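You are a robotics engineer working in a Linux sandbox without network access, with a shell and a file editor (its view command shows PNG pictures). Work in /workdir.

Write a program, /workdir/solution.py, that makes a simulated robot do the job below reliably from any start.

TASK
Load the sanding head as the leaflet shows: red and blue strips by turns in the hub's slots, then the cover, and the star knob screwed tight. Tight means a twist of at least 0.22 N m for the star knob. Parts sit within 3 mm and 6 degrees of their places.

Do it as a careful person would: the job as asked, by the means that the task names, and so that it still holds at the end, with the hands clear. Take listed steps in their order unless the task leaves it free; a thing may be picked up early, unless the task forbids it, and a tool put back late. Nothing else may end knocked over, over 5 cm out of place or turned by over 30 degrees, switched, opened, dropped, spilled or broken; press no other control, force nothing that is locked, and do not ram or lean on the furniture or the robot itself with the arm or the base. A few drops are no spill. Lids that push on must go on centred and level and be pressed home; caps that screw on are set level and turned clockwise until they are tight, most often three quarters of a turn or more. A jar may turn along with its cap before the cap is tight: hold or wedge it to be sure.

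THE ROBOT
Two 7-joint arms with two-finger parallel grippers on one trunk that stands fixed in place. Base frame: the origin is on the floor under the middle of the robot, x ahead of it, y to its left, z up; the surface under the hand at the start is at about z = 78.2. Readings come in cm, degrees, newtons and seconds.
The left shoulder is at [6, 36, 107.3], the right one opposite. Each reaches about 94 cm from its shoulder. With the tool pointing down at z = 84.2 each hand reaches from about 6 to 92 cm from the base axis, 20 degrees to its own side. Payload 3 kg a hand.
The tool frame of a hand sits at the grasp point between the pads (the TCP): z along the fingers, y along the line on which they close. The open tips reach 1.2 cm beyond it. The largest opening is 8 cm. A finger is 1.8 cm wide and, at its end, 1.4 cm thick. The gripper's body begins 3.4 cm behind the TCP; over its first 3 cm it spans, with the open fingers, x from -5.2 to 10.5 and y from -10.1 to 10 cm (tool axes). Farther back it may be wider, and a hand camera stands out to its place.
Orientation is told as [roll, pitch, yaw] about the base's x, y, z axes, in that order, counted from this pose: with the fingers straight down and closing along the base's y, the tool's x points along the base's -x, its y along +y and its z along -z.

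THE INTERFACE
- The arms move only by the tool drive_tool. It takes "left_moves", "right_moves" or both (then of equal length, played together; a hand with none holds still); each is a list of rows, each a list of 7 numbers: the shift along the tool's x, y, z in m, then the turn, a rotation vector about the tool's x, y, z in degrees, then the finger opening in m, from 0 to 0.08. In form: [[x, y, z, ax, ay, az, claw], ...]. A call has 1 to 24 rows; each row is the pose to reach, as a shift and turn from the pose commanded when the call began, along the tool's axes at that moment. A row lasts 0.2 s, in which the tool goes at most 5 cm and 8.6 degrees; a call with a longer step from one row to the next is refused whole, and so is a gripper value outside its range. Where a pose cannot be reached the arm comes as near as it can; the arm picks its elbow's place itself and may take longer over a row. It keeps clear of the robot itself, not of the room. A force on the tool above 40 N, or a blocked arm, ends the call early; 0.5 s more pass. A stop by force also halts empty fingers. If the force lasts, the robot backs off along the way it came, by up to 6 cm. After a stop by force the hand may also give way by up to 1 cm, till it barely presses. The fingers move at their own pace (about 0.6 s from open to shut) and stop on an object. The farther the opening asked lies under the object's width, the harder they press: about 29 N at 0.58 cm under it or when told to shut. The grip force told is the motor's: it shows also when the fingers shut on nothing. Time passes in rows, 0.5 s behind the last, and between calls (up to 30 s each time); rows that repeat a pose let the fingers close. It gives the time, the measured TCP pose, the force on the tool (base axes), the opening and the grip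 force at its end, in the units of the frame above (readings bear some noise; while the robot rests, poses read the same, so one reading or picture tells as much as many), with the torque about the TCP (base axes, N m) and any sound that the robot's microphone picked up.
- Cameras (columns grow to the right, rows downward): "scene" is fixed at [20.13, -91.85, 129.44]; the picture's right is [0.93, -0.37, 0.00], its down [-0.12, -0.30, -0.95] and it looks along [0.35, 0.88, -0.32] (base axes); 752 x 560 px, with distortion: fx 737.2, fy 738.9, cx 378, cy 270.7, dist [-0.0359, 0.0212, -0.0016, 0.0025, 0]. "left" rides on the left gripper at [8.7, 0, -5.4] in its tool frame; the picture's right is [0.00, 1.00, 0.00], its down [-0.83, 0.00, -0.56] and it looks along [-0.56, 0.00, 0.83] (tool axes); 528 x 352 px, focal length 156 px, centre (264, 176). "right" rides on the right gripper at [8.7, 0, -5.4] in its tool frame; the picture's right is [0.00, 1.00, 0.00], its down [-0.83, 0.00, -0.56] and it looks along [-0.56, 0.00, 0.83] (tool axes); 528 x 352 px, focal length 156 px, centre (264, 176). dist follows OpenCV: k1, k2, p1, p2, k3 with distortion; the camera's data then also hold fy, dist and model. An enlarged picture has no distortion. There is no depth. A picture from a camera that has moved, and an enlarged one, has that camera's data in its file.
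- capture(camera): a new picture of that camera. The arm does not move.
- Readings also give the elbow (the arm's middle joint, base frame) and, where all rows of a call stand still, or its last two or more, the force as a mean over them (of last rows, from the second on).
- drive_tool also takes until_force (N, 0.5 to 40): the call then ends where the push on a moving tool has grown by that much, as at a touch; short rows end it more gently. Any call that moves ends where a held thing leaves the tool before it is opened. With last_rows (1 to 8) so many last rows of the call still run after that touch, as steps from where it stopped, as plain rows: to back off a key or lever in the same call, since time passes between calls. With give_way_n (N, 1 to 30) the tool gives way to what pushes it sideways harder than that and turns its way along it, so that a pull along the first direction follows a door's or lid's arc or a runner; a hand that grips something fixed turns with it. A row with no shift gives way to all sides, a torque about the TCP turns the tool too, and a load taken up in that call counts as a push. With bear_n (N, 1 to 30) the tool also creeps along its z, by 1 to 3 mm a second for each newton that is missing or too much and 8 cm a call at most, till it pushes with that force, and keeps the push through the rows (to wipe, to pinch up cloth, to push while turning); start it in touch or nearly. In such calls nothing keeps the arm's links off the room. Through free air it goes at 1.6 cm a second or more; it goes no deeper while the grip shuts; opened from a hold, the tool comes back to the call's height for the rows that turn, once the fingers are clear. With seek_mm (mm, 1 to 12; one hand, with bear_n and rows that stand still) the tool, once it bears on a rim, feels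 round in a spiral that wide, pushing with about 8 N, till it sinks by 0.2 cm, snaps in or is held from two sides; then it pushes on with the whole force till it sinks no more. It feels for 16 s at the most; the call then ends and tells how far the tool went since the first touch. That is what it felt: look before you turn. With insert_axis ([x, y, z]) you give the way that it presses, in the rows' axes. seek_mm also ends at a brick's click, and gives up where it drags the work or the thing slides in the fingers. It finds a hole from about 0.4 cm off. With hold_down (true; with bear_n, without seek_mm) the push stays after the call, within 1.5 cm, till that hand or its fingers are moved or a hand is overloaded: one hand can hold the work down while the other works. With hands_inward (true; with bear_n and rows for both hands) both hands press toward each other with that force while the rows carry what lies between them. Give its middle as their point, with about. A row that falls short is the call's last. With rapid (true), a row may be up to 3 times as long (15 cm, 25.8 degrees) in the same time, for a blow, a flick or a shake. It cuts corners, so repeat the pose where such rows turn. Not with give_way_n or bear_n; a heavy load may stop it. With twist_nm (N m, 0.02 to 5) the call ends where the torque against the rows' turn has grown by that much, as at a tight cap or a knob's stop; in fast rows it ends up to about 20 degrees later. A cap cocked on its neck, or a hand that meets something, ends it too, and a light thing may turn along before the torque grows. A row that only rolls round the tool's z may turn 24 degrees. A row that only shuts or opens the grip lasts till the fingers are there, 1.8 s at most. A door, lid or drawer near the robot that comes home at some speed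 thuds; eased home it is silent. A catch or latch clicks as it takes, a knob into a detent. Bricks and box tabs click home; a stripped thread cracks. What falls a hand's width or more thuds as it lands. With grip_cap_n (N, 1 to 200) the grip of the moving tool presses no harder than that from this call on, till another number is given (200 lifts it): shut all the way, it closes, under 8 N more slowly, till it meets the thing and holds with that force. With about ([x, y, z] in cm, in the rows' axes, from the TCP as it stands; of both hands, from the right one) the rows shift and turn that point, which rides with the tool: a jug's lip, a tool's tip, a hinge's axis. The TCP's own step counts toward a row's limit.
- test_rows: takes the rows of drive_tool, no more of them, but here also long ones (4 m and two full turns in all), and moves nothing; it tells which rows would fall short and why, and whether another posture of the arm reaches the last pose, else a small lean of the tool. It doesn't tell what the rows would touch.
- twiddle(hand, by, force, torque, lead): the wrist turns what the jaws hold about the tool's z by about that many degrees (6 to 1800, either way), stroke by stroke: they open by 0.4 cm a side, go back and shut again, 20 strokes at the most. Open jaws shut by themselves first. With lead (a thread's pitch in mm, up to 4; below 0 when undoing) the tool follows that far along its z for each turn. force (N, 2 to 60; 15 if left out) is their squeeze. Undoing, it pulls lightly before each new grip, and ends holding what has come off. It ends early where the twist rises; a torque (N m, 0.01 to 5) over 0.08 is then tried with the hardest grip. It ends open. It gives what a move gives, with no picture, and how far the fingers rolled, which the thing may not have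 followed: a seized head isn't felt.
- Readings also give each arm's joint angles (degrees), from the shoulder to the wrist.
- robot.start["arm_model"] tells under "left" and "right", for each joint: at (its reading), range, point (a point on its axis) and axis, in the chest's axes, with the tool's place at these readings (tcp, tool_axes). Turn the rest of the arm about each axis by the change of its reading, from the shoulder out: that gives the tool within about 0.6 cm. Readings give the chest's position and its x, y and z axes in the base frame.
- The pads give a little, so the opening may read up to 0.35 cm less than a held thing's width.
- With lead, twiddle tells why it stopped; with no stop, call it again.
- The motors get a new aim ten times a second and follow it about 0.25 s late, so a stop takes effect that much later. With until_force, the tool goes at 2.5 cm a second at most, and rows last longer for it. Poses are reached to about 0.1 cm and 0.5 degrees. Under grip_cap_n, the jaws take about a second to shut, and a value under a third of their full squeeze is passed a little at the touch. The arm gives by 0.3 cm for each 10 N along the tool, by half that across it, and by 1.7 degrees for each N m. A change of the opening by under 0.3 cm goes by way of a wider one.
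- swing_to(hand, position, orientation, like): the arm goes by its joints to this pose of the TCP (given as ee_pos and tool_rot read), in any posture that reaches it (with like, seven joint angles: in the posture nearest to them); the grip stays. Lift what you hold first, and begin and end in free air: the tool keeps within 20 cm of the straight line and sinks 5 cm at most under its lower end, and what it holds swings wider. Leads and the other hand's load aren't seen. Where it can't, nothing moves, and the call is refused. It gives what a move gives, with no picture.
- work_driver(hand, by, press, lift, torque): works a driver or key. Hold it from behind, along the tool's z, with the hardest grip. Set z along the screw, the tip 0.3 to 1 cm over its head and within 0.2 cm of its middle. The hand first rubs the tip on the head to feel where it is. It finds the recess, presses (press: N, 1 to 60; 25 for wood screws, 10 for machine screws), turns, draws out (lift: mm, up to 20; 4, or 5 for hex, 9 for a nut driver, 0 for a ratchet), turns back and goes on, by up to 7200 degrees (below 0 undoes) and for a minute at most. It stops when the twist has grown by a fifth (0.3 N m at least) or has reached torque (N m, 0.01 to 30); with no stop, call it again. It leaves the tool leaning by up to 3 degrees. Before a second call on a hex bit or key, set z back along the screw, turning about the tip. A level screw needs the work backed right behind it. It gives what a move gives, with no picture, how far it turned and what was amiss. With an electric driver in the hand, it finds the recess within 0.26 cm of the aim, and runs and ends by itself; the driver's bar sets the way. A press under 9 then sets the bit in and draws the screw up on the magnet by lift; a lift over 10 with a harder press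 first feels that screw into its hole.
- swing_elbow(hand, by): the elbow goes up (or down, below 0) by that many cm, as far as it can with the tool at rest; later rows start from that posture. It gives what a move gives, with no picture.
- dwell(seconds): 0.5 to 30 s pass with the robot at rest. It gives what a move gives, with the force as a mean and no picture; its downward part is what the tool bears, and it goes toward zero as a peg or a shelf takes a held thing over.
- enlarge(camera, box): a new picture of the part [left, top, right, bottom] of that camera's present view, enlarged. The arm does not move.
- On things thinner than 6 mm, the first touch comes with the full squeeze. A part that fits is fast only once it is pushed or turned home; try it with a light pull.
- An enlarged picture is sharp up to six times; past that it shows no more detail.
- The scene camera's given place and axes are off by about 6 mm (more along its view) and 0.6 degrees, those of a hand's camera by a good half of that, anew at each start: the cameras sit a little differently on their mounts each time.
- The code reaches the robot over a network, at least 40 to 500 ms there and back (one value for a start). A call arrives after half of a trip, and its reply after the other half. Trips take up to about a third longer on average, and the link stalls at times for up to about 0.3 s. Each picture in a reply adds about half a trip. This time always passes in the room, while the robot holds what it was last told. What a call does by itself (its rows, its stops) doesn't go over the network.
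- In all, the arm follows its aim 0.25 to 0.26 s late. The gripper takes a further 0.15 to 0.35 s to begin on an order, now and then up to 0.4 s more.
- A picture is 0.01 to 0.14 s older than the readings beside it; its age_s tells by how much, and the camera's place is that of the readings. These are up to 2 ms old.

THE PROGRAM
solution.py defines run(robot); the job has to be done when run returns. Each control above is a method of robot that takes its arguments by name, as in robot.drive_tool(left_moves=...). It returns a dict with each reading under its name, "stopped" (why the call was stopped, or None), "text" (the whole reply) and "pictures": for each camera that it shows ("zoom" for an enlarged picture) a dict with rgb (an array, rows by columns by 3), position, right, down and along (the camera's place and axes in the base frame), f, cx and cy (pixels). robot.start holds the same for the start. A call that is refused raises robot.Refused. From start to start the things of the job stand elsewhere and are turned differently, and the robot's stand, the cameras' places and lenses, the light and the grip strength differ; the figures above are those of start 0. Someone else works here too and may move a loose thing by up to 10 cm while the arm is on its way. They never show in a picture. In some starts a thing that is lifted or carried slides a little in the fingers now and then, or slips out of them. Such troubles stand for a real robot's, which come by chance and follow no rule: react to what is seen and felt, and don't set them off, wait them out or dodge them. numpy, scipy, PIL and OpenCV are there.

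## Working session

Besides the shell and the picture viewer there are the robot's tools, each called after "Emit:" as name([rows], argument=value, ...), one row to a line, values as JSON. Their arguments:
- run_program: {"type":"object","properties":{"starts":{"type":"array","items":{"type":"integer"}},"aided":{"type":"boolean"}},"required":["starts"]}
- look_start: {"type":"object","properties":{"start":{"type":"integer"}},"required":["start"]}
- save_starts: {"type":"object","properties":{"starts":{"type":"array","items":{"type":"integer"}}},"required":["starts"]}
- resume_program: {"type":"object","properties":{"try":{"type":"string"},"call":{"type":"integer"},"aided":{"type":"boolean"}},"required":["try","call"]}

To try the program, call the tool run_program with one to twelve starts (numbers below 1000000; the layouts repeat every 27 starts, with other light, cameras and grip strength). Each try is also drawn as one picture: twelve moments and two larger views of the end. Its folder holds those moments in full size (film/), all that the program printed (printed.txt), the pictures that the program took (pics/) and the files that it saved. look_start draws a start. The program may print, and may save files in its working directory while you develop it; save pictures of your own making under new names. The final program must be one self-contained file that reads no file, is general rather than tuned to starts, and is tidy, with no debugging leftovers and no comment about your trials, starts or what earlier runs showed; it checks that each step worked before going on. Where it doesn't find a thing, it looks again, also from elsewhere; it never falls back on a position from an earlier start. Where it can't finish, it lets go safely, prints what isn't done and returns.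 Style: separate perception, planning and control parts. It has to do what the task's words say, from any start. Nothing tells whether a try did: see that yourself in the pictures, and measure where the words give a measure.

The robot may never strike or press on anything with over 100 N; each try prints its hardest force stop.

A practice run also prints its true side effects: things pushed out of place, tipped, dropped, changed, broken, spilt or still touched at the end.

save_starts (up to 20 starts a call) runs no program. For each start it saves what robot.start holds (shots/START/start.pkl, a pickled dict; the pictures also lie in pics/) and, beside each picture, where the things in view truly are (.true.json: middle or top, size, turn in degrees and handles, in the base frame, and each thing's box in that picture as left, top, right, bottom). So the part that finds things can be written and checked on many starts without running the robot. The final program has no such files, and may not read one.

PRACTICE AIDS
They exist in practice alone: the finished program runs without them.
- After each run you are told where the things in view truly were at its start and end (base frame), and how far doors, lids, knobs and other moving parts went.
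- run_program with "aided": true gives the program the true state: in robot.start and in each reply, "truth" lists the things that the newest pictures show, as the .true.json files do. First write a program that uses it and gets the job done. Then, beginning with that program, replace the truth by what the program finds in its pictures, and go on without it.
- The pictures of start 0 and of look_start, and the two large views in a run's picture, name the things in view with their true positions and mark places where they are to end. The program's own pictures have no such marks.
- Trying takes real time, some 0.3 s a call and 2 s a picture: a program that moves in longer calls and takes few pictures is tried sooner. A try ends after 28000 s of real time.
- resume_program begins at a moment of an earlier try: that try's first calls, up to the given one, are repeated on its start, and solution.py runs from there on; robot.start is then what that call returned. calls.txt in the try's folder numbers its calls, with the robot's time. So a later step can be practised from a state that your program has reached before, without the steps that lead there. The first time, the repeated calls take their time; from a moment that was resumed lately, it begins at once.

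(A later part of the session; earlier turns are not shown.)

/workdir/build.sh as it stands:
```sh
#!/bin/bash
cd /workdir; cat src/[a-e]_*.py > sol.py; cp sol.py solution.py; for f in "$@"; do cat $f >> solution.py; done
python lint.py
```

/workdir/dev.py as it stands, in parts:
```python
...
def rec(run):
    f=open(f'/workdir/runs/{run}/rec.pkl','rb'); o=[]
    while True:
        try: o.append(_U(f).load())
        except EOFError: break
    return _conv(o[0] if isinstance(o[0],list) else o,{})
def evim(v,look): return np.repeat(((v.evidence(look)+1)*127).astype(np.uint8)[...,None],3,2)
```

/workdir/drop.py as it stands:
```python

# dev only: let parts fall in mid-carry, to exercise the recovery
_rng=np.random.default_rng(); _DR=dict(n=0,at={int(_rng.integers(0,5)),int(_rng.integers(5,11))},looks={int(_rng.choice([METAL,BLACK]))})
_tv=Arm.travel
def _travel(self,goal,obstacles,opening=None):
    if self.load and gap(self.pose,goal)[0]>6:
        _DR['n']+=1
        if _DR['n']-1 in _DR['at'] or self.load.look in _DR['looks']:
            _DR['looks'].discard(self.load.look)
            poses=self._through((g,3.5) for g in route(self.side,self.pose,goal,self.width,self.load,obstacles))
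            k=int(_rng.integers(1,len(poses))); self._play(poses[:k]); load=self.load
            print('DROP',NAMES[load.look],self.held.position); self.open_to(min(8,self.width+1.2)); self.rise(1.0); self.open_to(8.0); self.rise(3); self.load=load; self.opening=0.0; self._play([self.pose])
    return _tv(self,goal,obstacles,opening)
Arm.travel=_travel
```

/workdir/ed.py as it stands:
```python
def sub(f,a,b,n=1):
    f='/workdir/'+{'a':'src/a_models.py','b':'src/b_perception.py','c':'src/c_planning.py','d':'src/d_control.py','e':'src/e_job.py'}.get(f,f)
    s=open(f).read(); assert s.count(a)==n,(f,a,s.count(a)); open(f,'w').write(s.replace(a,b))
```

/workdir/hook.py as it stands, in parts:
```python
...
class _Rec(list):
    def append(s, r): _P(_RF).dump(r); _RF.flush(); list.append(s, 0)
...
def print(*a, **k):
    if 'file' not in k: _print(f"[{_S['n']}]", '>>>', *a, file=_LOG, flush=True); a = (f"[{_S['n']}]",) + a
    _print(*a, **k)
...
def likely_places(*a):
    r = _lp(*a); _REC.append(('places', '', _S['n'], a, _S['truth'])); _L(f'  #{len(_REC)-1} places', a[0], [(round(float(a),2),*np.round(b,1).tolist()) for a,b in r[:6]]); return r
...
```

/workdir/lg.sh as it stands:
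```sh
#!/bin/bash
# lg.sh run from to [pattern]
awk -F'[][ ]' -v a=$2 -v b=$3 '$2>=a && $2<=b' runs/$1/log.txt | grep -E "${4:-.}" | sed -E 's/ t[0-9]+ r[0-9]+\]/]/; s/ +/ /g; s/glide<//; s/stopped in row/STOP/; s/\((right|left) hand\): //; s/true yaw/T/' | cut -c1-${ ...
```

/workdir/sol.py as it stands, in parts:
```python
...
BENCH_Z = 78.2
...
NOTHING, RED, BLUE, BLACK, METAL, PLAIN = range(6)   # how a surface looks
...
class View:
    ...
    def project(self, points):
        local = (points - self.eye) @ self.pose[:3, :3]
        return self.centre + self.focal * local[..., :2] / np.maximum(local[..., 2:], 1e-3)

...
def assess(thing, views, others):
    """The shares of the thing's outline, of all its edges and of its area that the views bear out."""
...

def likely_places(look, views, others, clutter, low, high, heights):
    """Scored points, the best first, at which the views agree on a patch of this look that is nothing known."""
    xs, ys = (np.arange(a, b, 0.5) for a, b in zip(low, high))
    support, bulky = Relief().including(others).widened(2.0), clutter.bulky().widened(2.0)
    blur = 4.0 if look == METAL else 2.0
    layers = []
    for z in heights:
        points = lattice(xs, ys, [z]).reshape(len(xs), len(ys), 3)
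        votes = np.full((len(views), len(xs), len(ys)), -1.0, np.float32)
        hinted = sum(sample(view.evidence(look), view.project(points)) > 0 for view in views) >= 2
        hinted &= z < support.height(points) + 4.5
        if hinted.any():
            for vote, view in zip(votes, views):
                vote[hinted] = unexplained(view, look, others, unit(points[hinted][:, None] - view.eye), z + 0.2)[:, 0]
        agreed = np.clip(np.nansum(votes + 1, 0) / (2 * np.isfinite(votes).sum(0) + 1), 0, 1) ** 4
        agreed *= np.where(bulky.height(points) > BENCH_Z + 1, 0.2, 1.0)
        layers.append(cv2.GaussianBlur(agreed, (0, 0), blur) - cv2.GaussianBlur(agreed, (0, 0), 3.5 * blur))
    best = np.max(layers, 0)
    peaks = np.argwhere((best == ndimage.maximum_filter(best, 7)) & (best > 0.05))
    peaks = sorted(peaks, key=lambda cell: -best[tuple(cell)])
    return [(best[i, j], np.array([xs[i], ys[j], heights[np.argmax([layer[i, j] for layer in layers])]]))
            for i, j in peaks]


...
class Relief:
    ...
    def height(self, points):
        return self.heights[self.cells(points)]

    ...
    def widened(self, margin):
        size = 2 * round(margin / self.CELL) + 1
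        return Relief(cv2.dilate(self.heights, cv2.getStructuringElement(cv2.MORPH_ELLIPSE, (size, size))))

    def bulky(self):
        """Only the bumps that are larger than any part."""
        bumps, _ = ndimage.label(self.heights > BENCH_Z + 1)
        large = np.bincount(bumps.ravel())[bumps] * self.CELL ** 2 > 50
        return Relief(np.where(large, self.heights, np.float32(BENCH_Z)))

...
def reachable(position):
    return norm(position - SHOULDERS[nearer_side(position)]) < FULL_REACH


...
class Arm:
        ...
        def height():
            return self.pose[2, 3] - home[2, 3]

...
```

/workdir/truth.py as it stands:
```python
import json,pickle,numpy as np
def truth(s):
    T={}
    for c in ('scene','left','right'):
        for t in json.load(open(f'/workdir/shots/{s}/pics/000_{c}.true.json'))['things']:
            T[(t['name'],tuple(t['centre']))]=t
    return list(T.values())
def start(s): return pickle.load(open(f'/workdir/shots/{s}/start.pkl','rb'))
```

```bash
cd /workdir && W=230 ./lg.sh 032_start105 0 62 'places|recognise .+'; echo; W=230 ./lg.sh 032_start105 274 301 'places|recognise .+'; grep -h 'PLAN.*none' runs/032*/log.txt runs/027*/log.txt
```

```text
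[43] #6 places 1 [(0.46, 80.4, 16.5, 82.6), (0.4, 77.4, -18.0, 82.6), (0.27, 72.9, -16.5, 82.6), (0.16, 68.4, -15.0, 82.6), (0.12, 66.9, 16.5, 82.6)]
[43] #7 places 2 [(0.4, 81.9, -19.0, 82.6), (0.38, 84.9, 16.5, 82.6), (0.3, 75.9, 16.0, 82.6), (0.24, 71.4, 16.0, 82.6), (0.18, 63.9, -14.5, 82.6)]
[43] #8 places 4 [(0.07, 71.9, -0.5, 87.5)]
[51] #10 recognise cove [72.52 -1.12 85.3 ] yaw -42.0 tilt 88.4 (0.21 0.27 0.99) moved 0.49 9.8
[51] #11 recognise cove [72.51 -1.12 85.31] yaw -42.6 tilt 88.4 (0.23 0.30 0.99) moved 0.01 3.6
[51] #12 recognise cove [72.44 -1.39 85.51] yaw -41.1 tilt 83.3 (0.13 0.21 0.95) moved 0.34 7.1
[51] #14 places 3 [(0.42, 65.4, -29.5, 80.6), (0.18, 81.9, -50.0, 78.8), (0.16, 72.4, 4.0, 81.7), (0.15, 78.4, 16.0, 79.6), (0.13, 72.4, -4.0, 81.7), (0.12, 93.9, -50.0, 81.7)]
[57] #16 recognise star [ 65.1 -29.32 80.34] yaw 24.7 tilt 0.2 (0.96 0.94 1.00) moved 0.09 174.8
[57] #17 recognise star [ 65.1 -29.32 80.34] yaw 24.7 tilt 0.2 (0.96 0.93 1.00) moved 0.00 0.0
[57] #18 recognise star [ 65.1 -29.32 80.34] yaw 24.7 tilt 0.2 (0.97 0.94 1.00) moved 0.00 0.0

[295] #101 places 4 [(0.22, 75.9, 29.0, 79.6)]
[301] #103 recognise cove [76.16 29.72 79.91] yaw -60.4 tilt 0.1 (1.00 0.91 1.00) moved 0.07 60.4
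[301] #104 recognise cove [76.16 29.72 79.91] yaw -60.4 tilt 0.1 (1.00 0.91 1.00) moved 0.00 0.0
[301] #105 recognise cove [76.16 29.72 79.91] yaw -60.4 tilt 0.1 (1.00 0.91 1.00) moved 0.00 0.0
[216 t556 r792] PLAN #85 none (4,)
[274 t672 r867] PLAN #98 none (4,)
[205 t510 r745] PLAN #80 none (4,)
```

```bash
cd /workdir && grep -l 'PLAN.*none' runs/032*/log.txt runs/027*/log.txt; for f in runs/032*/log.txt runs/027*/log.txt runs/029*/log.txt; do echo $f $(grep -m1 'places 4' $f | cut -c20-110); done; cat mont.py; cat > t13.py <<'E'
from dev import *
import sys
ims=[]
for run,k,p in (('032_start105',8,(76.1,29.7,79.9)),('032_start105',101,(76.1,29.7,79.9))):
    r=rec(run)[k]; look,views,others,clutter,*_=r[3]; p=np.array(p)
    print(clutter.height(p),clutter.bulky().widened(2.0).height(p))
    for v in sorted(views,key=lambda v:norm(v.eye-p))[:6]:
        c=v.project(p); 
        ims.append(np.vstack([cv2.resize(cv2.getRectSubPix(im,(70,70),tuple(map(float,c))),None,fx=2,fy=2) for im in (v.rgb,evim(v,look))]))
from PIL import Image
Image.fromarray(np.vstack([np.hstack(ims[:6]),np.hstack(ims[6:])])).save('m.png')
E
python t13.py
```

```text
runs/032_start101/log.txt
runs/032_start105/log.txt
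runs/027_start74/log.txt
runs/032_start100/log.txt places 4 [(0.1, 75.0, 27.5, 79.6), (0.07, 72.5, -0.5, 87.5)]
runs/032_start101/log.txt places 4 [(0.07, 72.0, -5.1, 87.5), (0.05, 75.0, -2.6, 81.7)]
runs/032_start102/log.txt places 4 [(0.11, 76.4, 24.5, 79.6), (0.07, 77.4, -0.5, 87.5)]
runs/032_start103/log.txt places 4 [(0.17, 64.6, 19.6, 79.6)]
runs/032_start104/log.txt places 4 [(0.07, 72.5, 16.6, 79.6), (0.06, 72.0, -10.4, 87.5)]
runs/032_start105/log.txt places 4 [(0.07, 71.9, -0.5, 87.5)]
runs/032_start106/log.txt laces 4 [(0.08, 69.0, 25.4, 79.6), (0.06, 67.0, -0.1, 87.5)]
runs/032_start107/log.txt places 4 [(0.11, 64.4, 26.5, 79.6), (0.08, 66.9, -0.5, 87.5)]
runs/027_start60/log.txt places 4 [(0.14, 67.5, 23.5, 79.6), (0.07, 67.0, -0.0, 87.5)]
runs/027_start64/log.txt places 4 [(0.11, 63.5, 23.4, 79.6), (0.05, 67.0, -5.1, 87.5)]
runs/027_start65/log.txt places 4 [(0.11, 64.0, 23.9, 80.6), (0.05, 67.5, -5.6, 87.5)]
runs/027_start66/log.txt places 4 [(0.08, 72.1, 37.5, 79.6), (0.07, 67.1, 9.5, 87.5)]
runs/027_start69/log.txt places 4 [(0.13, 67.5, 22.4, 79.6), (0.07, 67.0, -5.6, 87.5)]
runs/027_start72/log.txt places 4 [(0.08, 67.4, 9.5, 87.5), (0.06, 73.4, 36.5, 79.6)]
runs/027_start73/log.txt places 4 [(0.07, 75.0, 3.1, 81.7), (0.06, 75.0, 28.1, 79.6), (0.05, 72.0, 0.1, 87.5)]
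runs/027_start74/log.txt places 4 [(0.05, 72.0, -5.6, 87.5)]
runs/029_start60/log.txt places 4 [(0.14, 67.5, 23.5, 79.6), (0.06, 67.0, -0.0, 87.5)]
runs/029_start76/log.txt places 4 [(0.16, 65.0, 19.4, 79.6), (0.06, 67.0, -5.1, 87.5)]
runs/029_start77/log.txt places 4 [(0.11, 73.0, 16.9, 79.6), (0.08, 72.0, -10.1, 87.5)]
runs/029_start78/log.txt places 4 [(0.08, 72.0, -0.4, 87.5), (0.06, 75.0, 2.6, 81.7), (0.06, 76.0, 29.1, 79.6)]
runs/029_start79/log.txt places 4 [(0.1, 69.5, 25.0, 79.6), (0.09, 67.5, -0.5, 87.5)]
runs/029_start80/log.txt places 4 [(0.16, 64.5, 26.4, 79.6), (0.06, 67.5, -0.6, 87.5), (0.05, 70.5, 2.4, 81.7)]
runs/029_start82/log.txt places 4 [(0.1, 73.0, 14.9, 79.6), (0.06, 77.0, -10.6, 87.5)]
runs/029_start84/log.txt places 4 [(0.16, 74.0, 24.0, 79.6), (0.07, 77.5, -0.5, 87.5), (0.06, 80.5, 2.5, 81.7)]
import sys
from PIL import Image
def mont(fs,cols,out='m.png',scale=1.0):
    ims=[Image.open(f).convert('RGB') if isinstance(f,str) else Image.fromarray(f) for f in fs]
    ims=[i.resize((int(i.width*scale),int(i.height*scale)),Image.LANCZOS) for i in ims]
    w=max(i.width for i in ims);h=max(i.height for i in ims)
    M=Image.new('RGB',(w*cols,h*((len(ims)+cols-1)//cols)))
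    for k,i in enumerate(ims): M.paste(i,((k%cols)*w,(k//cols)*h))
    M.save(out)
if __name__=='__main__':
    mont(sys.argv[4:],int(sys.argv[2]),sys.argv[1],float(sys.argv[3]))
78.2 78.2
78.2 78.2
```

View /workdir/m.png

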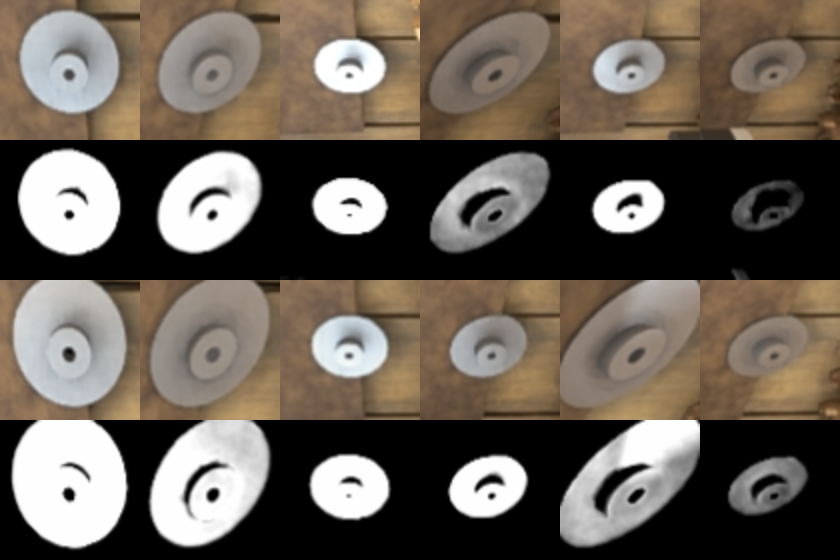

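```bash
cd /workdir && cat > t14.py <<'E'
from dev import *
import sys,glob,os,inspect,sol
src=inspect.getsource(sol.likely_places)
old="agreed = np.clip(np.nansum(votes + 1, 0) / (2 * np.isfinite(votes).sum(0) + 1), 0, 1) ** 4"
def variant(new):
    g=dict(sol.__dict__); exec(src.replace(old,new).replace('best > 0.05','best > 0.01'),g); return g['likely_places']
V=[variant(old),variant(old.replace('** 4','** 2')),
 variant("w = np.array([(25/norm(points - view.eye, axis=-1)) ** 2 for view in views]); agreed = (np.nansum(w * (votes + 1), 0) / (2 * (w * np.isfinite(votes)).sum(0) + 0.5)) ** 4"),
 variant("w = np.array([(25/norm(points - view.eye, axis=-1)) ** 2 for view in views]); agreed = (np.nansum(w * (votes + 1), 0) / (2 * (w * np.isfinite(votes)).sum(0) + 0.5)) ** 3")]
for d in sorted(glob.glob('runs/032_*')+glob.glob('runs/027_start7*')+glob.glob('runs/029_start7[679]')+glob.glob('runs/029_start80')):
    run=os.path.basename(d); R=rec(run)
    for k,r in enumerate(R):
        if r[0]=='places' and r[3][0]==METAL:
            nxt=[q for q in R[k:] if q[0]=='fit' and q[1].startswith('recognise') and q[8].look==METAL and assess(q[8],q[4],q[5]).outline>0.7]
            if not nxt: continue
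            p=nxt[0][8].position; out=[]
            for f in V:
                L=[l for l in f(*r[3]) if reachable(l[1])]; t=[s for s,q in L if norm((q-p)[:2])<3.5]; fl=[s for s,q in L if norm((q-p)[:2])>=3.5]
                e=[norm((q-p)[:2]) for s,q in L if norm((q-p)[:2])<3.5]
                out.append('%.2f/%.2f e%.1f'%(max(t+[0]),max(fl+[0]),(e+[9])[0]))
            print(run[4:],k,*out,sep=' | ',flush=True)
E
python t14.py
```

```text
start72 | 8 | 0.06/0.08 e0.8 | 0.19/0.15 e0.8 | 0.13/0.09 e0.8 | 0.20/0.12 e0.3
start73 | 8 | 0.06/0.07 e0.6 | 0.20/0.13 e0.6 | 0.15/0.07 e0.2 | 0.21/0.09 e0.2
start74 | 8 | 0.05/0.05 e1.7 | 0.16/0.10 e0.7 | 0.10/0.07 e0.7 | 0.16/0.09 e0.7
start74 | 83 | 0.18/0.02 e0.8 | 0.33/0.07 e0.4 | 0.22/0.03 e0.8 | 0.29/0.04 e0.4
start76 | 8 | 0.16/0.06 e1.9 | 0.30/0.13 e1.2 | 0.25/0.08 e0.9 | 0.31/0.11 e0.9
start76 | 157 | 0.02/0.03 e2.5 | 0.06/0.08 e2.3 | 0.04/0.05 e2.0 | 0.05/0.07 e2.3
start76 | 158 | 0.00/0.28 e9.0 | 0.00/0.41 e9.0 | 0.00/0.33 e9.0 | 0.00/0.38 e9.0
start77 | 8 | 0.11/0.08 e1.3 | 0.25/0.15 e0.8 | 0.20/0.10 e0.8 | 0.27/0.13 e0.4
start79 | 8 | 0.10/0.09 e1.5 | 0.24/0.17 e1.0 | 0.18/0.12 e1.0 | 0.24/0.15 e0.5
start79 | 117 | 0.24/0.06 e1.2 | 0.39/0.12 e0.6 | 0.28/0.08 e0.6 | 0.35/0.10 e0.6
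start80 | 8 | 0.16/0.06 e1.0 | 0.32/0.12 e0.3 | 0.27/0.07 e0.7 | 0.33/0.10 e0.3
start80 | 97 | 0.20/0.05 e1.0 | 0.35/0.10 e1.0 | 0.25/0.06 e1.0 | 0.31/0.08 e1.0
start100 | 8 | 0.10/0.07 e1.1 | 0.24/0.14 e0.6 | 0.18/0.08 e0.6 | 0.24/0.11 e0.6
start101 | 8 | 0.05/0.07 e1.3 | 0.17/0.13 e0.6 | 0.12/0.08 e0.9 | 0.18/0.11 e0.9
start101 | 88 | 0.19/0.04 e0.7 | 0.34/0.09 e0.2 | 0.25/0.06 e0.6 | 0.31/0.08 e0.2
start102 | 8 | 0.11/0.07 e1.2 | 0.26/0.13 e0.8 | 0.21/0.08 e0.7 | 0.27/0.11 e0.3
start103 | 8 | 0.17/0.05 e1.4 | 0.31/0.10 e0.4 | 0.26/0.06 e0.8 | 0.32/0.08 e0.4
start104 | 8 | 0.07/0.06 e1.8 | 0.20/0.11 e1.1 | 0.15/0.08 e1.1 | 0.21/0.10 e1.1
start105 | 8 | 0.04/0.07 e0.8 | 0.16/0.14 e0.3 | 0.12/0.09 e0.3 | 0.18/0.11 e0.3
start105 | 101 | 0.22/0.04 e0.8 | 0.36/0.09 e0.3 | 0.28/0.06 e0.3 | 0.34/0.08 e0.3
start105 | 108 | 0.40/0.06 e0.6 | 0.51/0.11 e0.6 | 0.45/0.07 e0.2 | 0.49/0.09 e0.2
start106 | 8 | 0.08/0.06 e1.2 | 0.22/0.11 e0.7 | 0.16/0.08 e0.7 | 0.23/0.10 e0.3
start107 | 8 | 0.11/0.08 e0.9 | 0.26/0.15 e0.2 | 0.20/0.10 e0.6 | 0.26/0.12 e0.2
```

```bash
cd /workdir && python - <<'E'
from ed import sub
sub('b','''    blur = 4.0 if look == METAL else 2.0
''','''    blur, strictness = (4.0, 2) if look == METAL else (2.0, 4)       # the cover is large, and dull from afar
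''')
sub('b',"+ 1), 0, 1) ** 4","+ 1), 0, 1) ** strictness")
sub('e',"heights = BENCH_Z + np.array([0.6, 1.4, 2.4, 3.5, 5.0, 7.0, 9.3])","heights = BENCH_Z + np.array([0.6, 1.4, 2.4, 3.5, 5.0, 7.0, 9.3, 11.0])")
E
./build.sh hook.py; cat > t15.py <<'E'
from dev import *
R=rec('029_start76')
H=BENCH_Z + np.array([0.6, 1.4, 2.4, 3.5, 5.0, 7.0, 9.3, 11.0])
for k in (8,157,158):
    print(k,[(round(float(s),2),p) for s,p in likely_places(*R[k][3][:-1],H)[:4]])
for run in ('032_start105','029_start82'):
  R=rec(run)
  for k,r in enumerate(R):
    if r[0]=='places' and len(r[3][-1])>1 and (r[3][0] in(METAL,BLACK) or '105' in run): print(run,k,r[2],r[3][0],[(round(float(s),2),*p.round(1).tolist()) for s,p in likely_places(*r[3][:-1],H)[:3]])
E
python t15.py; W=200 ./lg.sh 029_start82 500 545 'places|recognise .+|check_seat|PLAN'
```

```text
8 [(0.3, array([64.53, 19.94, 79.6 ])), (0.13, array([67.03, -5.06, 87.5 ])), (0.06, array([ 89.03, -55.06,  81.7 ]))]
157 [(0.08, array([69.03, -6.06, 89.2 ])), (0.08, array([ 75.03, -12.06,  79.6 ]))]
158 [(0.46, array([69.03, -3.56, 89.2 ])), (0.24, array([75.03,  2.94, 81.7 ])), (0.09, array([ 89.03, -55.06,  81.7 ]))]
032_start105 8 43 4 [(0.16, 75.9, 29.5, 79.6), (0.14, 71.9, -0.5, 87.5), (0.08, 75.4, 2.5, 81.7)]
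032_start105 14 51 3 [(0.42, 65.4, -29.5, 80.6), (0.18, 81.9, -50.0, 78.8), (0.16, 72.4, 4.0, 81.7)]
032_start105 37 122 1 [(0.52, 77.9, 26.5, 80.6), (0.29, 91.4, -50.0, 78.8), (0.07, 84.9, -39.5, 81.7)]
032_start105 48 163 1 [(0.34, 50.4, 0.5, 78.8), (0.29, 91.4, -50.0, 78.8), (0.09, 84.9, -39.0, 81.7)]
032_start105 101 295 4 [(0.36, 75.9, 29.5, 79.6), (0.13, 71.9, 2.0, 89.2), (0.06, 93.9, -8.0, 81.7)]
032_start105 108 319 4 [(0.51, 74.4, 12.0, 80.6), (0.15, 71.4, 2.0, 89.2), (0.07, 93.9, -8.0, 81.7)]
029_start82 8 43 4 [(0.26, 73.0, 15.4, 79.6), (0.12, 77.0, -10.6, 87.5), (0.11, 91.0, 1.9, 83.2)]
029_start82 13 49 3 [(0.49, 72.5, -34.1, 80.6), (0.23, 86.5, -60.1, 78.8), (0.2, 77.5, -6.1, 81.7)]
029_start82 176 514 3 [(0.37, 78.5, -8.6, 89.2), (0.18, 86.5, -60.1, 78.8), (0.12, 86.0, -2.6, 78.8)]
[514] #176 places 3 [(0.23, 80.0, -6.6, 87.5), (0.18, 86.5, -60.1, 78.8), (0.15, 76.5, -11.6, 87.5), (0.12, 86.0, -2.6, 78.8), (0.11, 75.5, -14.6, 81.7), (0.1, 93.0, -58.6, 81.7)]
[520] #178 recognise star [77.18 -9.69 90.39] yaw 5.1 tilt 62.3 (0.34 0.33 0.93) moved 0.33 19.4 | err [-0.12 0.71 -0.01] T -45.0 tilt 0
[520] #179 recognise star [ 77.24 -11. 90.98] yaw -175.8 tilt 108.2 (0.40 0.35 0.96) moved 0.11 9.6 | err [-0.06 -0.6 0.58] T -45.0 tilt 0
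[520] #180 recognise star [ 77.24 -11. 90.96] yaw -176.0 tilt 107.6 (0.41 0.35 0.96) moved 0.02 0.7 | err [-0.06 -0.6 0.56] T -45.0 tilt 0
[526] #183 recognise star [ 77.28 -10.47 90.42] yaw 14.6 tilt 0.1 (0.91 0.90 1.00) moved 0.10 62.0 | err [-0.02 -0.07 0.02] T -45.0 tilt 0
[526] #184 recognise star [ 77.28 -10.47 90.42] yaw 14.6 tilt 0.1 (0.91 0.90 1.00) moved 0.00 0.0 | err [-0.02 -0.07 0.02] T -45.0 tilt 0
[526] #185 recognise star [ 77.28 -10.47 90.42] yaw 14.6 tilt 0.1 (0.91 0.90 1.00) moved 0.00 0.0 | err [-0.02 -0.07 0.02] T -45.0 tilt 0
[526] PLAN #186 none (3,)
```

```bash
cd /workdir && ./build.sh hook.py drop.py
```

```text
(no output)
```

Emit:
run_program(starts=[85,86,87,88,89,90,91,93], aided=true)

```text
start 85: the program ran to its end; ended at 994 s after 403 calls; force stops 0; side effects: none; picture: runs/033_start85/film.png
truly, at the start (base frame, cm): red sanding strip middle [61.8, 25.7, 81.6], turned -95.0 degrees; blue sanding strip middle [66.4, 25.3, 81.6], turned -95.0 degrees; red sanding strip middle [75.6, 24.6, 81.6], turned -95.0 degrees; blue sanding strip middle [71.0, 24.9, 81.6], turned -95.0 degrees; red sanding strip middle [66.9, -5.3, 81.6], turned -89.0 degrees; blue sanding strip middle [80.2, 24.2, 81.6], turned -95.0 degrees; red sanding strip middle [71.5, -5.2, 81.6], turned -89.0 degrees; blue sanding strip middle [62.3, -5.3, 81.6], turned -89.0 degrees; red sanding strip middle [76.1, -5.2, 81.6], turned -89.0 degrees; blue sanding strip middle [80.7, -5.1, 81.6], turned -89.0 degrees; hub cover middle [69.8, 34.6, 79.9], turned -95.0 degrees; star knob middle [67.3, -18.0, 80.4], turned 152.0 degrees; parts board middle [71.5, -9.7, 79.3], turned -89.0 degrees; parts board middle [71.4, 29.4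, 79.3], turned -95.0 degrees; rough wooden holder middle [68.5, 52.0, 81.4], turned -160.0 degrees; grinder switch middle [84.8, -34.6, 85.0], slid to -0.0 (shut 0.0, open 1.2)
truly, at the end (base frame, cm): 
truly, parts that move: grinder switch slides from 0 (shut) to 12 (open) mm: -0 at the start, -0 to -0 on the way, -0 at the end; speed dial turns from 0 (shut) to 180 (open) degrees: 90 at the start, 90 to 90 on the way, 90 at the end
[119] DROP red strip [72.91 -1.57 90.32]
[124] Setback: the red strip slipped out of the fingers.
[219] DROP blue strip [80.73 -5.28 87.09]
[224] Setback: the blue strip slipped out of the fingers.
[270] DROP cover [71.74 18.32 91.44]
[275] Setback: the cover slipped out of the fingers.
[401] Giving up: no way was found to go on.
[403] Not done: cover, star knob.
[403] calls 403 robot s 993.6 real s 1253 cpu 147 MB 318

start 86: the program ran to its end; ended at 1149 s after 481 calls; force stops 0; side effects: none; picture: runs/033_start86/film.png
truly, at the start (base frame, cm): red sanding strip middle [68.6, 21.6, 81.6], turned -86.0 degrees; blue sanding strip middle [73.2, 21.9, 81.6], turned -86.0 degrees; red sanding strip middle [82.4, 22.5, 81.6], turned -86.0 degrees; blue sanding strip middle [77.8, 22.2, 81.6], turned -86.0 degrees; red sanding strip middle [66.1, -12.4, 81.6], turned -93.0 degrees; blue sanding strip middle [87.0, 22.9, 81.6], turned -86.0 degrees; red sanding strip middle [70.7, -12.7, 81.6], turned -93.0 degrees; blue sanding strip middle [61.5, -12.2, 81.6], turned -93.0 degrees; red sanding strip middle [75.3, -12.9, 81.6], turned -93.0 degrees; blue sanding strip middle [79.9, -13.1, 81.6], turned -93.0 degrees; hub cover middle [80.0, 32.1, 79.9], turned 164.0 degrees; star knob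 middle [71.1, -23.6, 80.4], turned -83.0 degrees; parts board middle [70.5, -17.2, 79.3], turned -93.0 degrees; parts board middle [77.5, 26.7, 79.3], turned -86.0 degrees; slotted hub middle [72.5, 5.0, 83.8], turned -90.0 degrees; rough wooden holder middle [68.5, 47.0, 81.4], turned -160.0 degrees
truly, at the end (base frame, cm): red sanding strip middle [75.6, 9.3, 84.2], turned 54.0 degrees; blue sanding strip middle [67.5, 6.6, 84.2], turned 162.0 degrees; red sanding strip middle [77.6, 3.4, 84.2], turned -18.0 degrees; blue sanding strip middle [77.6, 6.6, 84.2], turned 18.0 degrees; red sanding strip middle [67.5, 3.3, 84.2], turned -162.0 degrees; blue sanding strip middle [72.5, 10.3, 84.2], turned 90.0 degrees; red sanding strip middle [69.4, 9.3, 84.2], turned 126.0 degrees; blue sanding strip middle [69.4, 0.7, 84.2], turned -126.0 degrees; red sanding strip middle [72.5, -0.3, 84.2], turned -90.0 degrees; blue sanding strip middle [75.7, 0.7, 84.2], turned -54.0 degrees; hub cover middle [72.6, 5.0, 87.6], turned 178.0 degrees; star knob middle [72.5, 5.0, 89.7], turned -124.0 degrees; rough wooden holder middle [68.5, 47.0, 81.4], turned -160.0 degrees; speed dial middle [73.9, -41.8, 80.7], turned to 90.0 degrees (shut 0.0, open 180.0); rough wooden holder middle [77.0, 49.0, 81.4], turned -162.0 degrees; rough wooden holder middle [75.0, 64.0, 81.4], turned -110.0 degrees
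truly, parts that move: grinder switch slides from 0 (shut) to 12 (open) mm: -0 at the start, -0 to -0 on the way, -0 at the end; speed dial turns from 0 (shut) to 180 (open) degrees: 90 at the start, 90 to 90 on the way, 90 at the end
[75] DROP red strip [ 75.07 -12.87  90.27]
[80] Setback: the red strip slipped out of the fingers.
[190] DROP blue strip [77.61 16.52 90.15]
[195] Setback: the blue strip slipped out of the fingers.
[248] Setback: the blue strip did not go into its place.
[338] DROP cover [76.05 18.46 91.57]
[343] Setback: the cover slipped out of the fingers.
[481] Done: all parts are home, and the star knob is tightened to 0.61 N m.
[481] calls 481 robot s 1149.1 real s 1582 cpu 107 MB 315

start 87: the program ran to its end; ended at 1020 s after 442 calls; force stops 0; side effects: none; picture: runs/033_start87/film.png
truly, at the start (base frame, cm): red sanding strip middle [62.4, 14.8, 81.6], turned -91.0 degrees; blue sanding strip middle [67.0, 14.7, 81.6], turned -91.0 degrees; red sanding strip middle [76.2, 14.5, 81.6], turned -91.0 degrees; blue sanding strip middle [71.6, 14.6, 81.6], turned -91.0 degrees; red sanding strip middle [64.9, -15.5, 81.6], turned -90.0 degrees; blue sanding strip middle [80.8, 14.4, 81.6], turned -91.0 degrees; red sanding strip middle [69.5, -15.5, 81.6], turned -90.0 degrees; blue sanding strip middle [60.3, -15.5, 81.6], turned -90.0 degrees; red sanding strip middle [74.1, -15.5, 81.6], turned -90.0 degrees; blue sanding strip middle [78.7, -15.5, 81.6], turned -90.0 degrees; hub cover middle [67.4, 24.8, 79.9], turned 44.0 degrees; star knob middle [55.4, -35.8, 79.5], turned -155.0 degrees; parts board middle [71.7, 19.1, 79.3], turned -91.0 degrees; rough wooden holder middle [63.5, 42.0, 81.4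], turned -160.0 degrees; slotted hub middle [67.5, 0.0, 83.8], turned -90.0 degrees; parts board middle [69.5, -20.0, 79.3], turned -90.0 degrees
truly, at the end (base frame, cm): red sanding strip middle [62.5, -1.4, 84.2], turned -163.0 degrees; blue sanding strip middle [62.6, 1.9, 84.2], turned 161.0 degrees; red sanding strip middle [70.8, 4.3, 84.2], turned 53.0 degrees; blue sanding strip middle [72.6, 1.7, 84.2], turned 17.0 degrees; red sanding strip middle [64.6, 4.5, 84.2], turned 125.0 degrees; blue sanding strip middle [67.7, 5.4, 84.2], turned 89.0 degrees; red sanding strip middle [67.5, -5.2, 84.2], turned -91.0 degrees; blue sanding strip middle [70.6, -4.2, 84.2], turned -55.0 degrees; red sanding strip middle [72.6, -1.6, 84.2], turned -19.0 degrees; blue sanding strip middle [64.4, -4.1, 84.2], turned -127.0 degrees; hub cover middle [67.6, 0.2, 87.6], turned -23.0 degrees; star knob middle [67.6, 0.1, 89.7], turned -5.0 degrees; rough wooden holder middle [63.5, 42.0, 81.4], turned -160.0 degrees; speed dial middle [68.9, -46.8, 80.7], turned to 90.0 degrees (shut 0.0, open 180.0); rough wooden holder middle [70.0, 59.0, 81.4], turned -110.0 degrees; rough wooden holder middle [72.0, 44.0, 81.4], turned -162.0 degrees
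truly, parts that move: grinder switch slides from 0 (shut) to 12 (open) mm: -0 at the start, -0 to -0 on the way, -0 at the end; speed dial turns from 0 (shut) to 180 (open) degrees: 90 at the start, 90 to 90 on the way, 90 at the end; sanding pad turns from 0 (shut) to 360 (open) degrees: -0 at the start, -0 to -0 on the way, -0 at the end
[103] DROP red strip [64.82 -5.96 92.97]
[108] Setback: the red strip slipped out of the fingers.
[175] DROP blue strip [62.49  1.61 90.3 ]
[180] Setback: the blue strip slipped out of the fingers.
[251] Setback: the cover is not where it was.
[276] Setback: the cover slipped out of the fingers.
[320] DROP star knob [ 55.52 -35.97  91.75]
[325] Setback: the star knob slipped out of the fingers.
[442] Done: all parts are home, and the star knob is tightened to 0.63 N m.
[442] calls 442 robot s 1020.4 real s 1418 cpu 94 MB 312

start 88: the program ran to its end; ended at 942 s after 351 calls; force stops 0; side effects: none; picture: runs/033_start88/film.png
truly, at the start (base frame, cm): red sanding strip middle [60.4, 11.6, 81.6], turned -92.0 degrees; blue sanding strip middle [65.0, 11.4, 81.6], turned -92.0 degrees; red sanding strip middle [74.2, 11.0, 81.6], turned -92.0 degrees; blue sanding strip middle [69.6, 11.2, 81.6], turned -92.0 degrees; red sanding strip middle [61.8, -19.1, 81.6], turned -92.0 degrees; blue sanding strip middle [78.8, 10.8, 81.6], turned -92.0 degrees; red sanding strip middle [66.4, -19.3, 81.6], turned -92.0 degrees; blue sanding strip middle [57.2, -19.0, 81.6], turned -92.0 degrees; red sanding strip middle [71.0, -19.5, 81.6], turned -92.0 degrees; blue sanding strip middle [75.6, -19.6, 81.6], turned -92.0 degrees; hub cover middle [63.1, 20.7, 79.9], turned 90.0 degrees; star knob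 middle [58.6, -35.6, 79.7], turned 137.0 degrees; rough wooden holder middle [63.5, 37.0, 81.4], turned -160.0 degrees; parts board middle [69.8, 15.7, 79.3], turned -92.0 degrees; parts board middle [66.3, -23.8, 79.3], turned -92.0 degrees; rough wooden holder middle [72.0, 39.0, 81.4], turned -162.0 degrees
truly, at the end (base frame, cm): red sanding strip middle [64.4, -0.7, 84.2], turned 126.0 degrees; blue sanding strip middle [70.6, -9.3, 84.2], turned -54.0 degrees; red sanding strip middle [70.6, -0.7, 84.2], turned 54.0 degrees; blue sanding strip middle [62.5, -3.4, 84.2], turned 162.0 degrees; red sanding strip middle [62.5, -6.7, 84.2], turned -162.0 degrees; blue sanding strip middle [72.6, -3.4, 84.3], turned 18.0 degrees; red sanding strip middle [67.5, -10.3, 84.2], turned -90.0 degrees; blue sanding strip middle [64.4, -9.3, 84.2], turned -126.0 degrees; red sanding strip middle [72.5, -6.7, 84.2], turned -18.0 degrees; blue sanding strip middle [67.5, 0.3, 84.3], turned 90.0 degrees; hub cover middle [67.5, -5.1, 87.6], turned 71.0 degrees; star knob middle [47.5, -7.9, 80.0], turned -179.0 degrees; slotted hub middle [67.5, -5.0, 83.8], turned -90.0 degrees; parts board middle [66.3, -23.9, 79.3], turned -93.0 degrees; rough wooden holder middle [63.5, 37.0, 81.4], turned -160.0 degrees; rough wooden holder middle [70.0, 54.0, 81.4], turned -110.0 degrees
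truly, parts that move: speed dial turns from 0 (shut) to 180 (open) degrees: 90 at the start, 90 to 90 on the way, 90 at the end; grinder switch slides from 0 (shut) to 12 (open) mm: -0 at the start, -0 to -0 on the way, -0 at the end
[62] DROP red strip [ 61.83 -19.12  90.22]
[67] Setback: the red strip slipped out of the fingers.
[221] DROP blue strip [ 75.77 -19.76  92.9 ]
[226] Setback: the blue strip slipped out of the fingers.
[294] DROP star knob [ 59.39 -32.83  92.  ]
[299] Setback: the star knob slipped out of the fingers.
[334] Setback: the right arm fell short by 1.8 cm and 52 degrees.
[335] Setback: the right arm fell short by 1.7 cm and 51 degrees.
[336] Setback: the right arm fell short by 1.7 cm and 25 degrees.
[337] Setback: the right arm fell short by 45.4 cm and 31 degrees.
[338] Setback: the right arm fell short by 45.0 cm and 33 degrees.
[339] Setback: the right arm fell short by 44.6 cm and 33 degrees.
[340] Setback: the right arm fell short by 44.2 cm and 34 degrees.
[341] Setback: the right arm fell short by 43.9 cm and 35 degrees.
[342] Setback: the right arm fell short by 43.6 cm and 35 degrees.
[343] Setback: the right arm fell short by 43.3 cm and 37 degrees.
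[344] Setback: the right arm fell short by 42.9 cm and 37 degrees.
[345] Setback: the right arm fell short by 42.7 cm and 38 degrees.
[346] Setback: the right arm fell short by 42.4 cm and 39 degrees.
[347] Setback: the right arm fell short by 42.2 cm and 39 degrees.
[348] Setback: the right arm fell short by 42.0 cm and 40 degrees.
[349] Setback: the right arm fell short by 42.0 cm and 40 degrees.
[350] Setback: the right arm fell short by 41.8 cm and 41 degrees.
[350] Giving up: no way was found to go on.
[351] Setback: the right arm fell short by 41.6 cm and 42 degrees.
[351] Not done: star knob.
[351] calls 351 robot s 941.4 real s 1184 cpu 119 MB 315

start 89: the program ran to its end; ended at 1169 s after 464 calls; force stops 0; side effects: none; picture: runs/033_start89/film.png
truly, at the start (base frame, cm): red sanding strip middle [57.6, 16.6, 81.6], turned -95.0 degrees; blue sanding strip middle [62.2, 16.1, 81.6], turned -95.0 degrees; red sanding strip middle [71.3, 15.3, 81.6], turned -95.0 degrees; blue sanding strip middle [66.7, 15.7, 81.6], turned -95.0 degrees; red sanding strip middle [62.4, -17.9, 81.6], turned -85.0 degrees; blue sanding strip middle [75.9, 14.8, 81.6], turned -95.0 degrees; red sanding strip middle [67.0, -17.5, 81.6], turned -85.0 degrees; blue sanding strip middle [57.8, -18.4, 81.6], turned -85.0 degrees; red sanding strip middle [71.6, -17.1, 81.6], turned -85.0 degrees; blue sanding strip middle [76.1, -16.6, 81.6], turned -85.0 degrees; hub cover middle [61.4, 28.7, 79.9], turned -27.0 degrees; star knob middle [65.4, -30.3, 80.4], turned 1.0 degrees; parts board middle [67.2, 20.2, 79.3], turned -95.0 degrees; rough wooden holder middle [63.5, 42.0, 81.4], turned -160.0 degrees; parts board middle [67.4, -22.0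, 79.3], turned -85.0 degrees; rough wooden holder middle [72.0, 44.0, 81.4], turned -162.0 degrees
truly, at the end (base frame, cm): red sanding strip middle [70.8, 4.2, 84.2], turned 53.0 degrees; blue sanding strip middle [62.6, 1.6, 84.2], turned 161.0 degrees; red sanding strip middle [64.6, 4.3, 84.2], turned 125.0 degrees; blue sanding strip middle [67.7, 5.2, 84.2], turned 89.0 degrees; red sanding strip middle [62.6, -1.7, 84.2], turned -163.0 degrees; blue sanding strip middle [72.7, 1.5, 84.2], turned 17.0 degrees; red sanding strip middle [67.5, -5.4, 84.2], turned -91.0 degrees; blue sanding strip middle [70.7, -4.4, 84.2], turned -55.0 degrees; red sanding strip middle [72.6, -1.8, 84.2], turned -19.0 degrees; blue sanding strip middle [64.5, -4.3, 84.2], turned -127.0 degrees; hub cover middle [67.7, -0.1, 87.6], turned -38.0 degrees; star knob middle [67.6, -0.1, 89.7], turned -24.0 degrees; rough wooden holder middle [63.5, 42.0, 81.4], turned -160.0 degrees; speed dial middle [68.9, -46.8, 80.7], turned to 90.0 degrees (shut 0.0, open 180.0); rough wooden holder middle [70.0, 59.0, 81.4], turned -110.0 degrees; rough wooden holder middle [72.0, 44.0, 81.4], turned -162.0 degrees
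truly, parts that move: grinder switch slides from 0 (shut) to 12 (open) mm: -0 at the start, -0 to -0 on the way, -0 at the end; speed dial turns from 0 (shut) to 180 (open) degrees: 90 at the start, 90 to 90 on the way, 90 at the end
[88] DROP red strip [70.69  6.81 90.18]
[93] Setback: the red strip slipped out of the fingers.
[218] DROP blue strip [65.63  7.18 93.11]
[223] Setback: the blue strip slipped out of the fingers.
[298] DROP cover [62.38 22.95 91.23]
[303] Setback: the cover slipped out of the fingers.
[327] Setback: the cover slipped out of the fingers.
[464] Done: all parts are home, and the star knob is tightened to 0.65 N m.
[464] calls 464 robot s 1169.0 real s 1546 cpu 114 MB 315

start 90: the program ran to its end; ended at 1052 s after 462 calls; force stops 0; side effects: none; picture: runs/033_start90/film.png
truly, at the start (base frame, cm): red sanding strip middle [59.1, 19.9, 81.6], turned -92.0 degrees; blue sanding strip middle [63.7, 19.7, 81.6], turned -92.0 degrees; red sanding strip middle [72.9, 19.4, 81.6], turned -92.0 degrees; blue sanding strip middle [68.3, 19.6, 81.6], turned -92.0 degrees; red sanding strip middle [61.1, -13.4, 81.6], turned -73.0 degrees; blue sanding strip middle [77.5, 19.2, 81.6], turned -92.0 degrees; red sanding strip middle [65.5, -12.0, 81.6], turned -73.0 degrees; blue sanding strip middle [56.7, -14.7, 81.6], turned -73.0 degrees; red sanding strip middle [69.9, -10.6, 81.6], turned -73.0 degrees; blue sanding strip middle [74.3, -9.3, 81.6], turned -73.0 degrees; hub cover middle [62.4, 30.0, 79.9], turned 43.0 degrees; star knob middle [64.7, -20.0, 80.4], turned -115.0 degrees; parts board middle [66.8, -16.3, 79.3], turned -73.0 degrees; grinder switch middle [79.8, -39.6, 85.0], slid to -0.0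 (shut 0.0, open 1.2); rough wooden holder middle [87.5, -18.1, 84.1], turned -82.0 degrees; angle grinder middle [76.4, -38.8, 81.6], turned -4.0 degrees
truly, at the end (base frame, cm): red sanding strip middle [70.8, 9.2, 84.2], turned 52.0 degrees; blue sanding strip middle [62.6, 6.8, 84.2], turned 160.0 degrees; red sanding strip middle [64.6, 9.4, 84.2], turned 124.0 degrees; blue sanding strip middle [72.6, 6.5, 84.2], turned 16.0 degrees; red sanding strip middle [62.5, 3.5, 84.2], turned -164.0 degrees; blue sanding strip middle [67.7, 10.3, 84.2], turned 88.0 degrees; red sanding strip middle [72.6, 3.2, 84.2], turned -20.0 degrees; blue sanding strip middle [64.3, 0.8, 84.2], turned -128.0 degrees; red sanding strip middle [67.4, -0.3, 84.2], turned -92.0 degrees; blue sanding strip middle [70.6, 0.6, 84.2], turned -56.0 degrees; hub cover middle [67.5, 5.0, 87.6], turned 15.0 degrees; star knob middle [67.6, 5.0, 89.7], turned -126.0 degrees; rough wooden holder middle [63.5, 47.0, 81.4], turned -160.0 degrees; speed dial middle [68.9, -41.8, 80.7], turned to 90.0 degrees (shut 0.0, open 180.0); rough wooden holder middle [72.0, 49.0, 81.4], turned -162.0 degrees; rough wooden holder middle [70.0, 64.0, 81.4], turned -110.0 degrees
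truly, parts that move: grinder switch slides from 0 (shut) to 12 (open) mm: -0 at the start, -0 to -0 on the way, -0 at the end; speed dial turns from 0 (shut) to 180 (open) degrees: 90 at the start, 90 to 90 on the way, 90 at the end
[90] DROP red strip [71.22 12.41 90.27]
[95] Setback: the red strip slipped out of the fingers.
[147] DROP red strip [70.04 -2.36 89.96]
[152] Setback: the red strip slipped out of the fingers.
[316] DROP cover [63.96 21.55 91.39]
[321] Setback: the cover slipped out of the fingers.
[462] Done: all parts are home, and the star knob is tightened to 0.62 N m.
[462] calls 462 robot s 1051.6 real s 1473 cpu 110 MB 316

start 91: the program ran to its end; ended at 1156 s after 435 calls; force stops 0; side effects: none; picture: runs/033_start91/film.png
truly, at the start (base frame, cm): red sanding strip middle [60.5, 9.4, 81.6], turned -92.0 degrees; blue sanding strip middle [65.1, 9.3, 81.6], turned -92.0 degrees; red sanding strip middle [74.3, 9.0, 81.6], turned -92.0 degrees; blue sanding strip middle [69.7, 9.2, 81.6], turned -92.0 degrees; red sanding strip middle [65.4, -21.5, 81.6], turned -91.0 degrees; blue sanding strip middle [78.9, 8.9, 81.6], turned -92.0 degrees; red sanding strip middle [70.0, -21.6, 81.6], turned -91.0 degrees; blue sanding strip middle [60.8, -21.5, 81.6], turned -91.0 degrees; red sanding strip middle [74.6, -21.7, 81.6], turned -91.0 degrees; blue sanding strip middle [79.2, -21.7, 81.6], turned -91.0 degrees; hub cover middle [63.1, 23.3, 79.9], turned 75.0 degrees; star knob middle [72.5, -35.4, 80.4], turned 120.0 degrees; parts board middle [69.9, -26.1, 79.3], turned -91.0 degrees; slotted hub middle [67.5, -5.0, 83.8], turned -90.0 degrees; rough wooden holder middle [87.5, -28.1, 84.1], turned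 -82.0 degrees; grinder switch middle [79.8, -49.6, 85.0], slid to -0.0 (shut 0.0, open 1.2)
truly, at the end (base frame, cm): red sanding strip middle [64.1, -0.4, 84.2], turned 129.0 degrees; blue sanding strip middle [62.3, -3.1, 84.2], turned 165.0 degrees; red sanding strip middle [70.3, -0.1, 84.2], turned 57.0 degrees; blue sanding strip middle [72.4, -2.7, 84.2], turned 21.0 degrees; red sanding strip middle [62.4, -6.4, 84.2], turned -159.0 degrees; blue sanding strip middle [67.1, 0.7, 84.2], turned 93.0 degrees; red sanding strip middle [67.7, -9.8, 84.2], turned -87.0 degrees; blue sanding strip middle [70.7, -8.7, 84.2], turned -51.0 degrees; red sanding strip middle [72.5, -6.0, 84.2], turned -15.0 degrees; blue sanding strip middle [64.5, -9.0, 84.2], turned -123.0 degrees; hub cover middle [67.5, -4.6, 87.6], turned 72.0 degrees; star knob middle [67.4, -4.6, 89.7], turned 103.0 degrees; rough wooden holder middle [63.5, 37.0, 81.4], turned -160.0 degrees; speed dial middle [68.9, -51.8, 80.7], turned to 90.0 degrees (shut 0.0, open 180.0); rough wooden holder middle [70.0, 54.0, 81.4], turned -110.0 degrees; rough wooden holder middle [72.0, 39.0, 81.4], turned -162.0 degrees
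truly, parts that move: grinder switch slides from 0 (shut) to 12 (open) mm: -0 at the start, -0 to -0 on the way, -0 at the end; speed dial turns from 0 (shut) to 180 (open) degrees: 90 at the start, 90 to 90 on the way, 90 at the end; sanding pad turns from 0 (shut) to 360 (open) degrees: -0 at the start, -0 to -0 on the way, -0 at the end
[86] DROP red strip [61.18  8.25 90.27]
[91] Setback: the red strip slipped out of the fingers.
[221] DROP blue strip [ 79.04 -21.81  87.02]
[226] Setback: the blue strip slipped out of the fingers.
[293] DROP star knob [ 71.08 -26.85  91.78]
[298] Setback: the star knob slipped out of the fingers.
[318] Setback: the star knob is not where it was.
[435] Done: all parts are home, and the star knob is tightened to 0.55 N m.
[435] calls 435 robot s 1156.3 real s 1518 cpu 92 MB 315

start 93: the program ran to its end; ended at 1289 s after 492 calls; force stops 0; side effects: none; picture: runs/033_start93/film.png
truly, at the start (base frame, cm): red sanding strip middle [60.9, 25.2, 81.6], turned -90.0 degrees; blue sanding strip middle [65.5, 25.2, 81.6], turned -90.0 degrees; red sanding strip middle [74.7, 25.3, 81.6], turned -90.0 degrees; blue sanding strip middle [70.1, 25.3, 81.6], turned -90.0 degrees; red sanding strip middle [61.9, -6.1, 81.6], turned -92.0 degrees; blue sanding strip middle [79.3, 25.3, 81.6], turned -90.0 degrees; red sanding strip middle [66.5, -6.2, 81.6], turned -92.0 degrees; blue sanding strip middle [57.3, -5.9, 81.6], turned -92.0 degrees; red sanding strip middle [71.0, -6.4, 81.6], turned -92.0 degrees; blue sanding strip middle [75.6, -6.6, 81.6], turned -92.0 degrees; hub cover middle [72.0, 38.2, 79.9], turned -53.0 degrees; star knob middle [59.1, -18.0, 80.4], turned -48.0 degrees;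 parts board middle [66.3, -10.7, 79.3], turned -92.0 degrees; parts board middle [70.1, 29.8, 79.3], turned -90.0 degrees; slotted hub middle [67.5, 10.0, 83.8], turned -90.0 degrees; rough wooden holder middle [63.5, 52.0, 81.4], turned -160.0 degrees
truly, at the end (base frame, cm): red sanding strip middle [64.5, 14.3, 84.2], turned 126.0 degrees; blue sanding strip middle [62.5, 11.7, 84.2], turned 162.0 degrees; red sanding strip middle [70.7, 14.2, 84.2], turned 54.0 degrees; blue sanding strip middle [72.6, 11.6, 84.2], turned 18.0 degrees; red sanding strip middle [62.5, 8.4, 84.2], turned -162.0 degrees; blue sanding strip middle [70.6, 5.6, 84.2], turned -54.0 degrees; red sanding strip middle [67.5, 4.7, 84.2], turned -90.0 degrees; blue sanding strip middle [64.4, 5.7, 84.2], turned -126.0 degrees; red sanding strip middle [72.6, 8.3, 84.2], turned -18.0 degrees; blue sanding strip middle [67.6, 15.3, 84.2], turned 90.0 degrees; hub cover middle [67.5, 9.9, 87.6], turned -48.0 degrees; star knob middle [67.6, 10.0, 89.7], turned -66.0 degrees; rough wooden holder middle [63.5, 52.0, 81.4], turned -160.0 degrees; rough wooden holder middle [72.0, 54.0, 81.4], turned -162.0 degrees; speed dial middle [68.9, -36.8, 80.7], turned to 90.0 degrees (shut 0.0, open 180.0); rough wooden holder middle [70.0, 69.0, 81.4], turned -110.0 degrees
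truly, parts that move: speed dial turns from 0 (shut) to 180 (open) degrees: 90 at the start, 90 to 90 on the way, 90 at the end; grinder switch slides from 0 (shut) to 12 (open) mm: -0 at the start, -0 to -0 on the way, -0 at the end; sanding pad turns from 0 (shut) to 360 (open) degrees: -0 at the start, -0 to -0 on the way, -0 at the end
[105] DROP red strip [61.98 22.43 90.28]
[110] Setback: the red strip slipped out of the fingers.
[148] DROP red strip [72.13  5.36 90.26]
[153] Setback: the red strip slipped out of the fingers.
[351] DROP star knob [65.29  2.84 91.74]
[356] Setback: the star knob slipped out of the fingers.
[492] Done: all parts are home, and the star knob is tightened to 0.61 N m.
[492] calls 492 robot s 1288.8 real s 1743 cpu 141 MB 320
```

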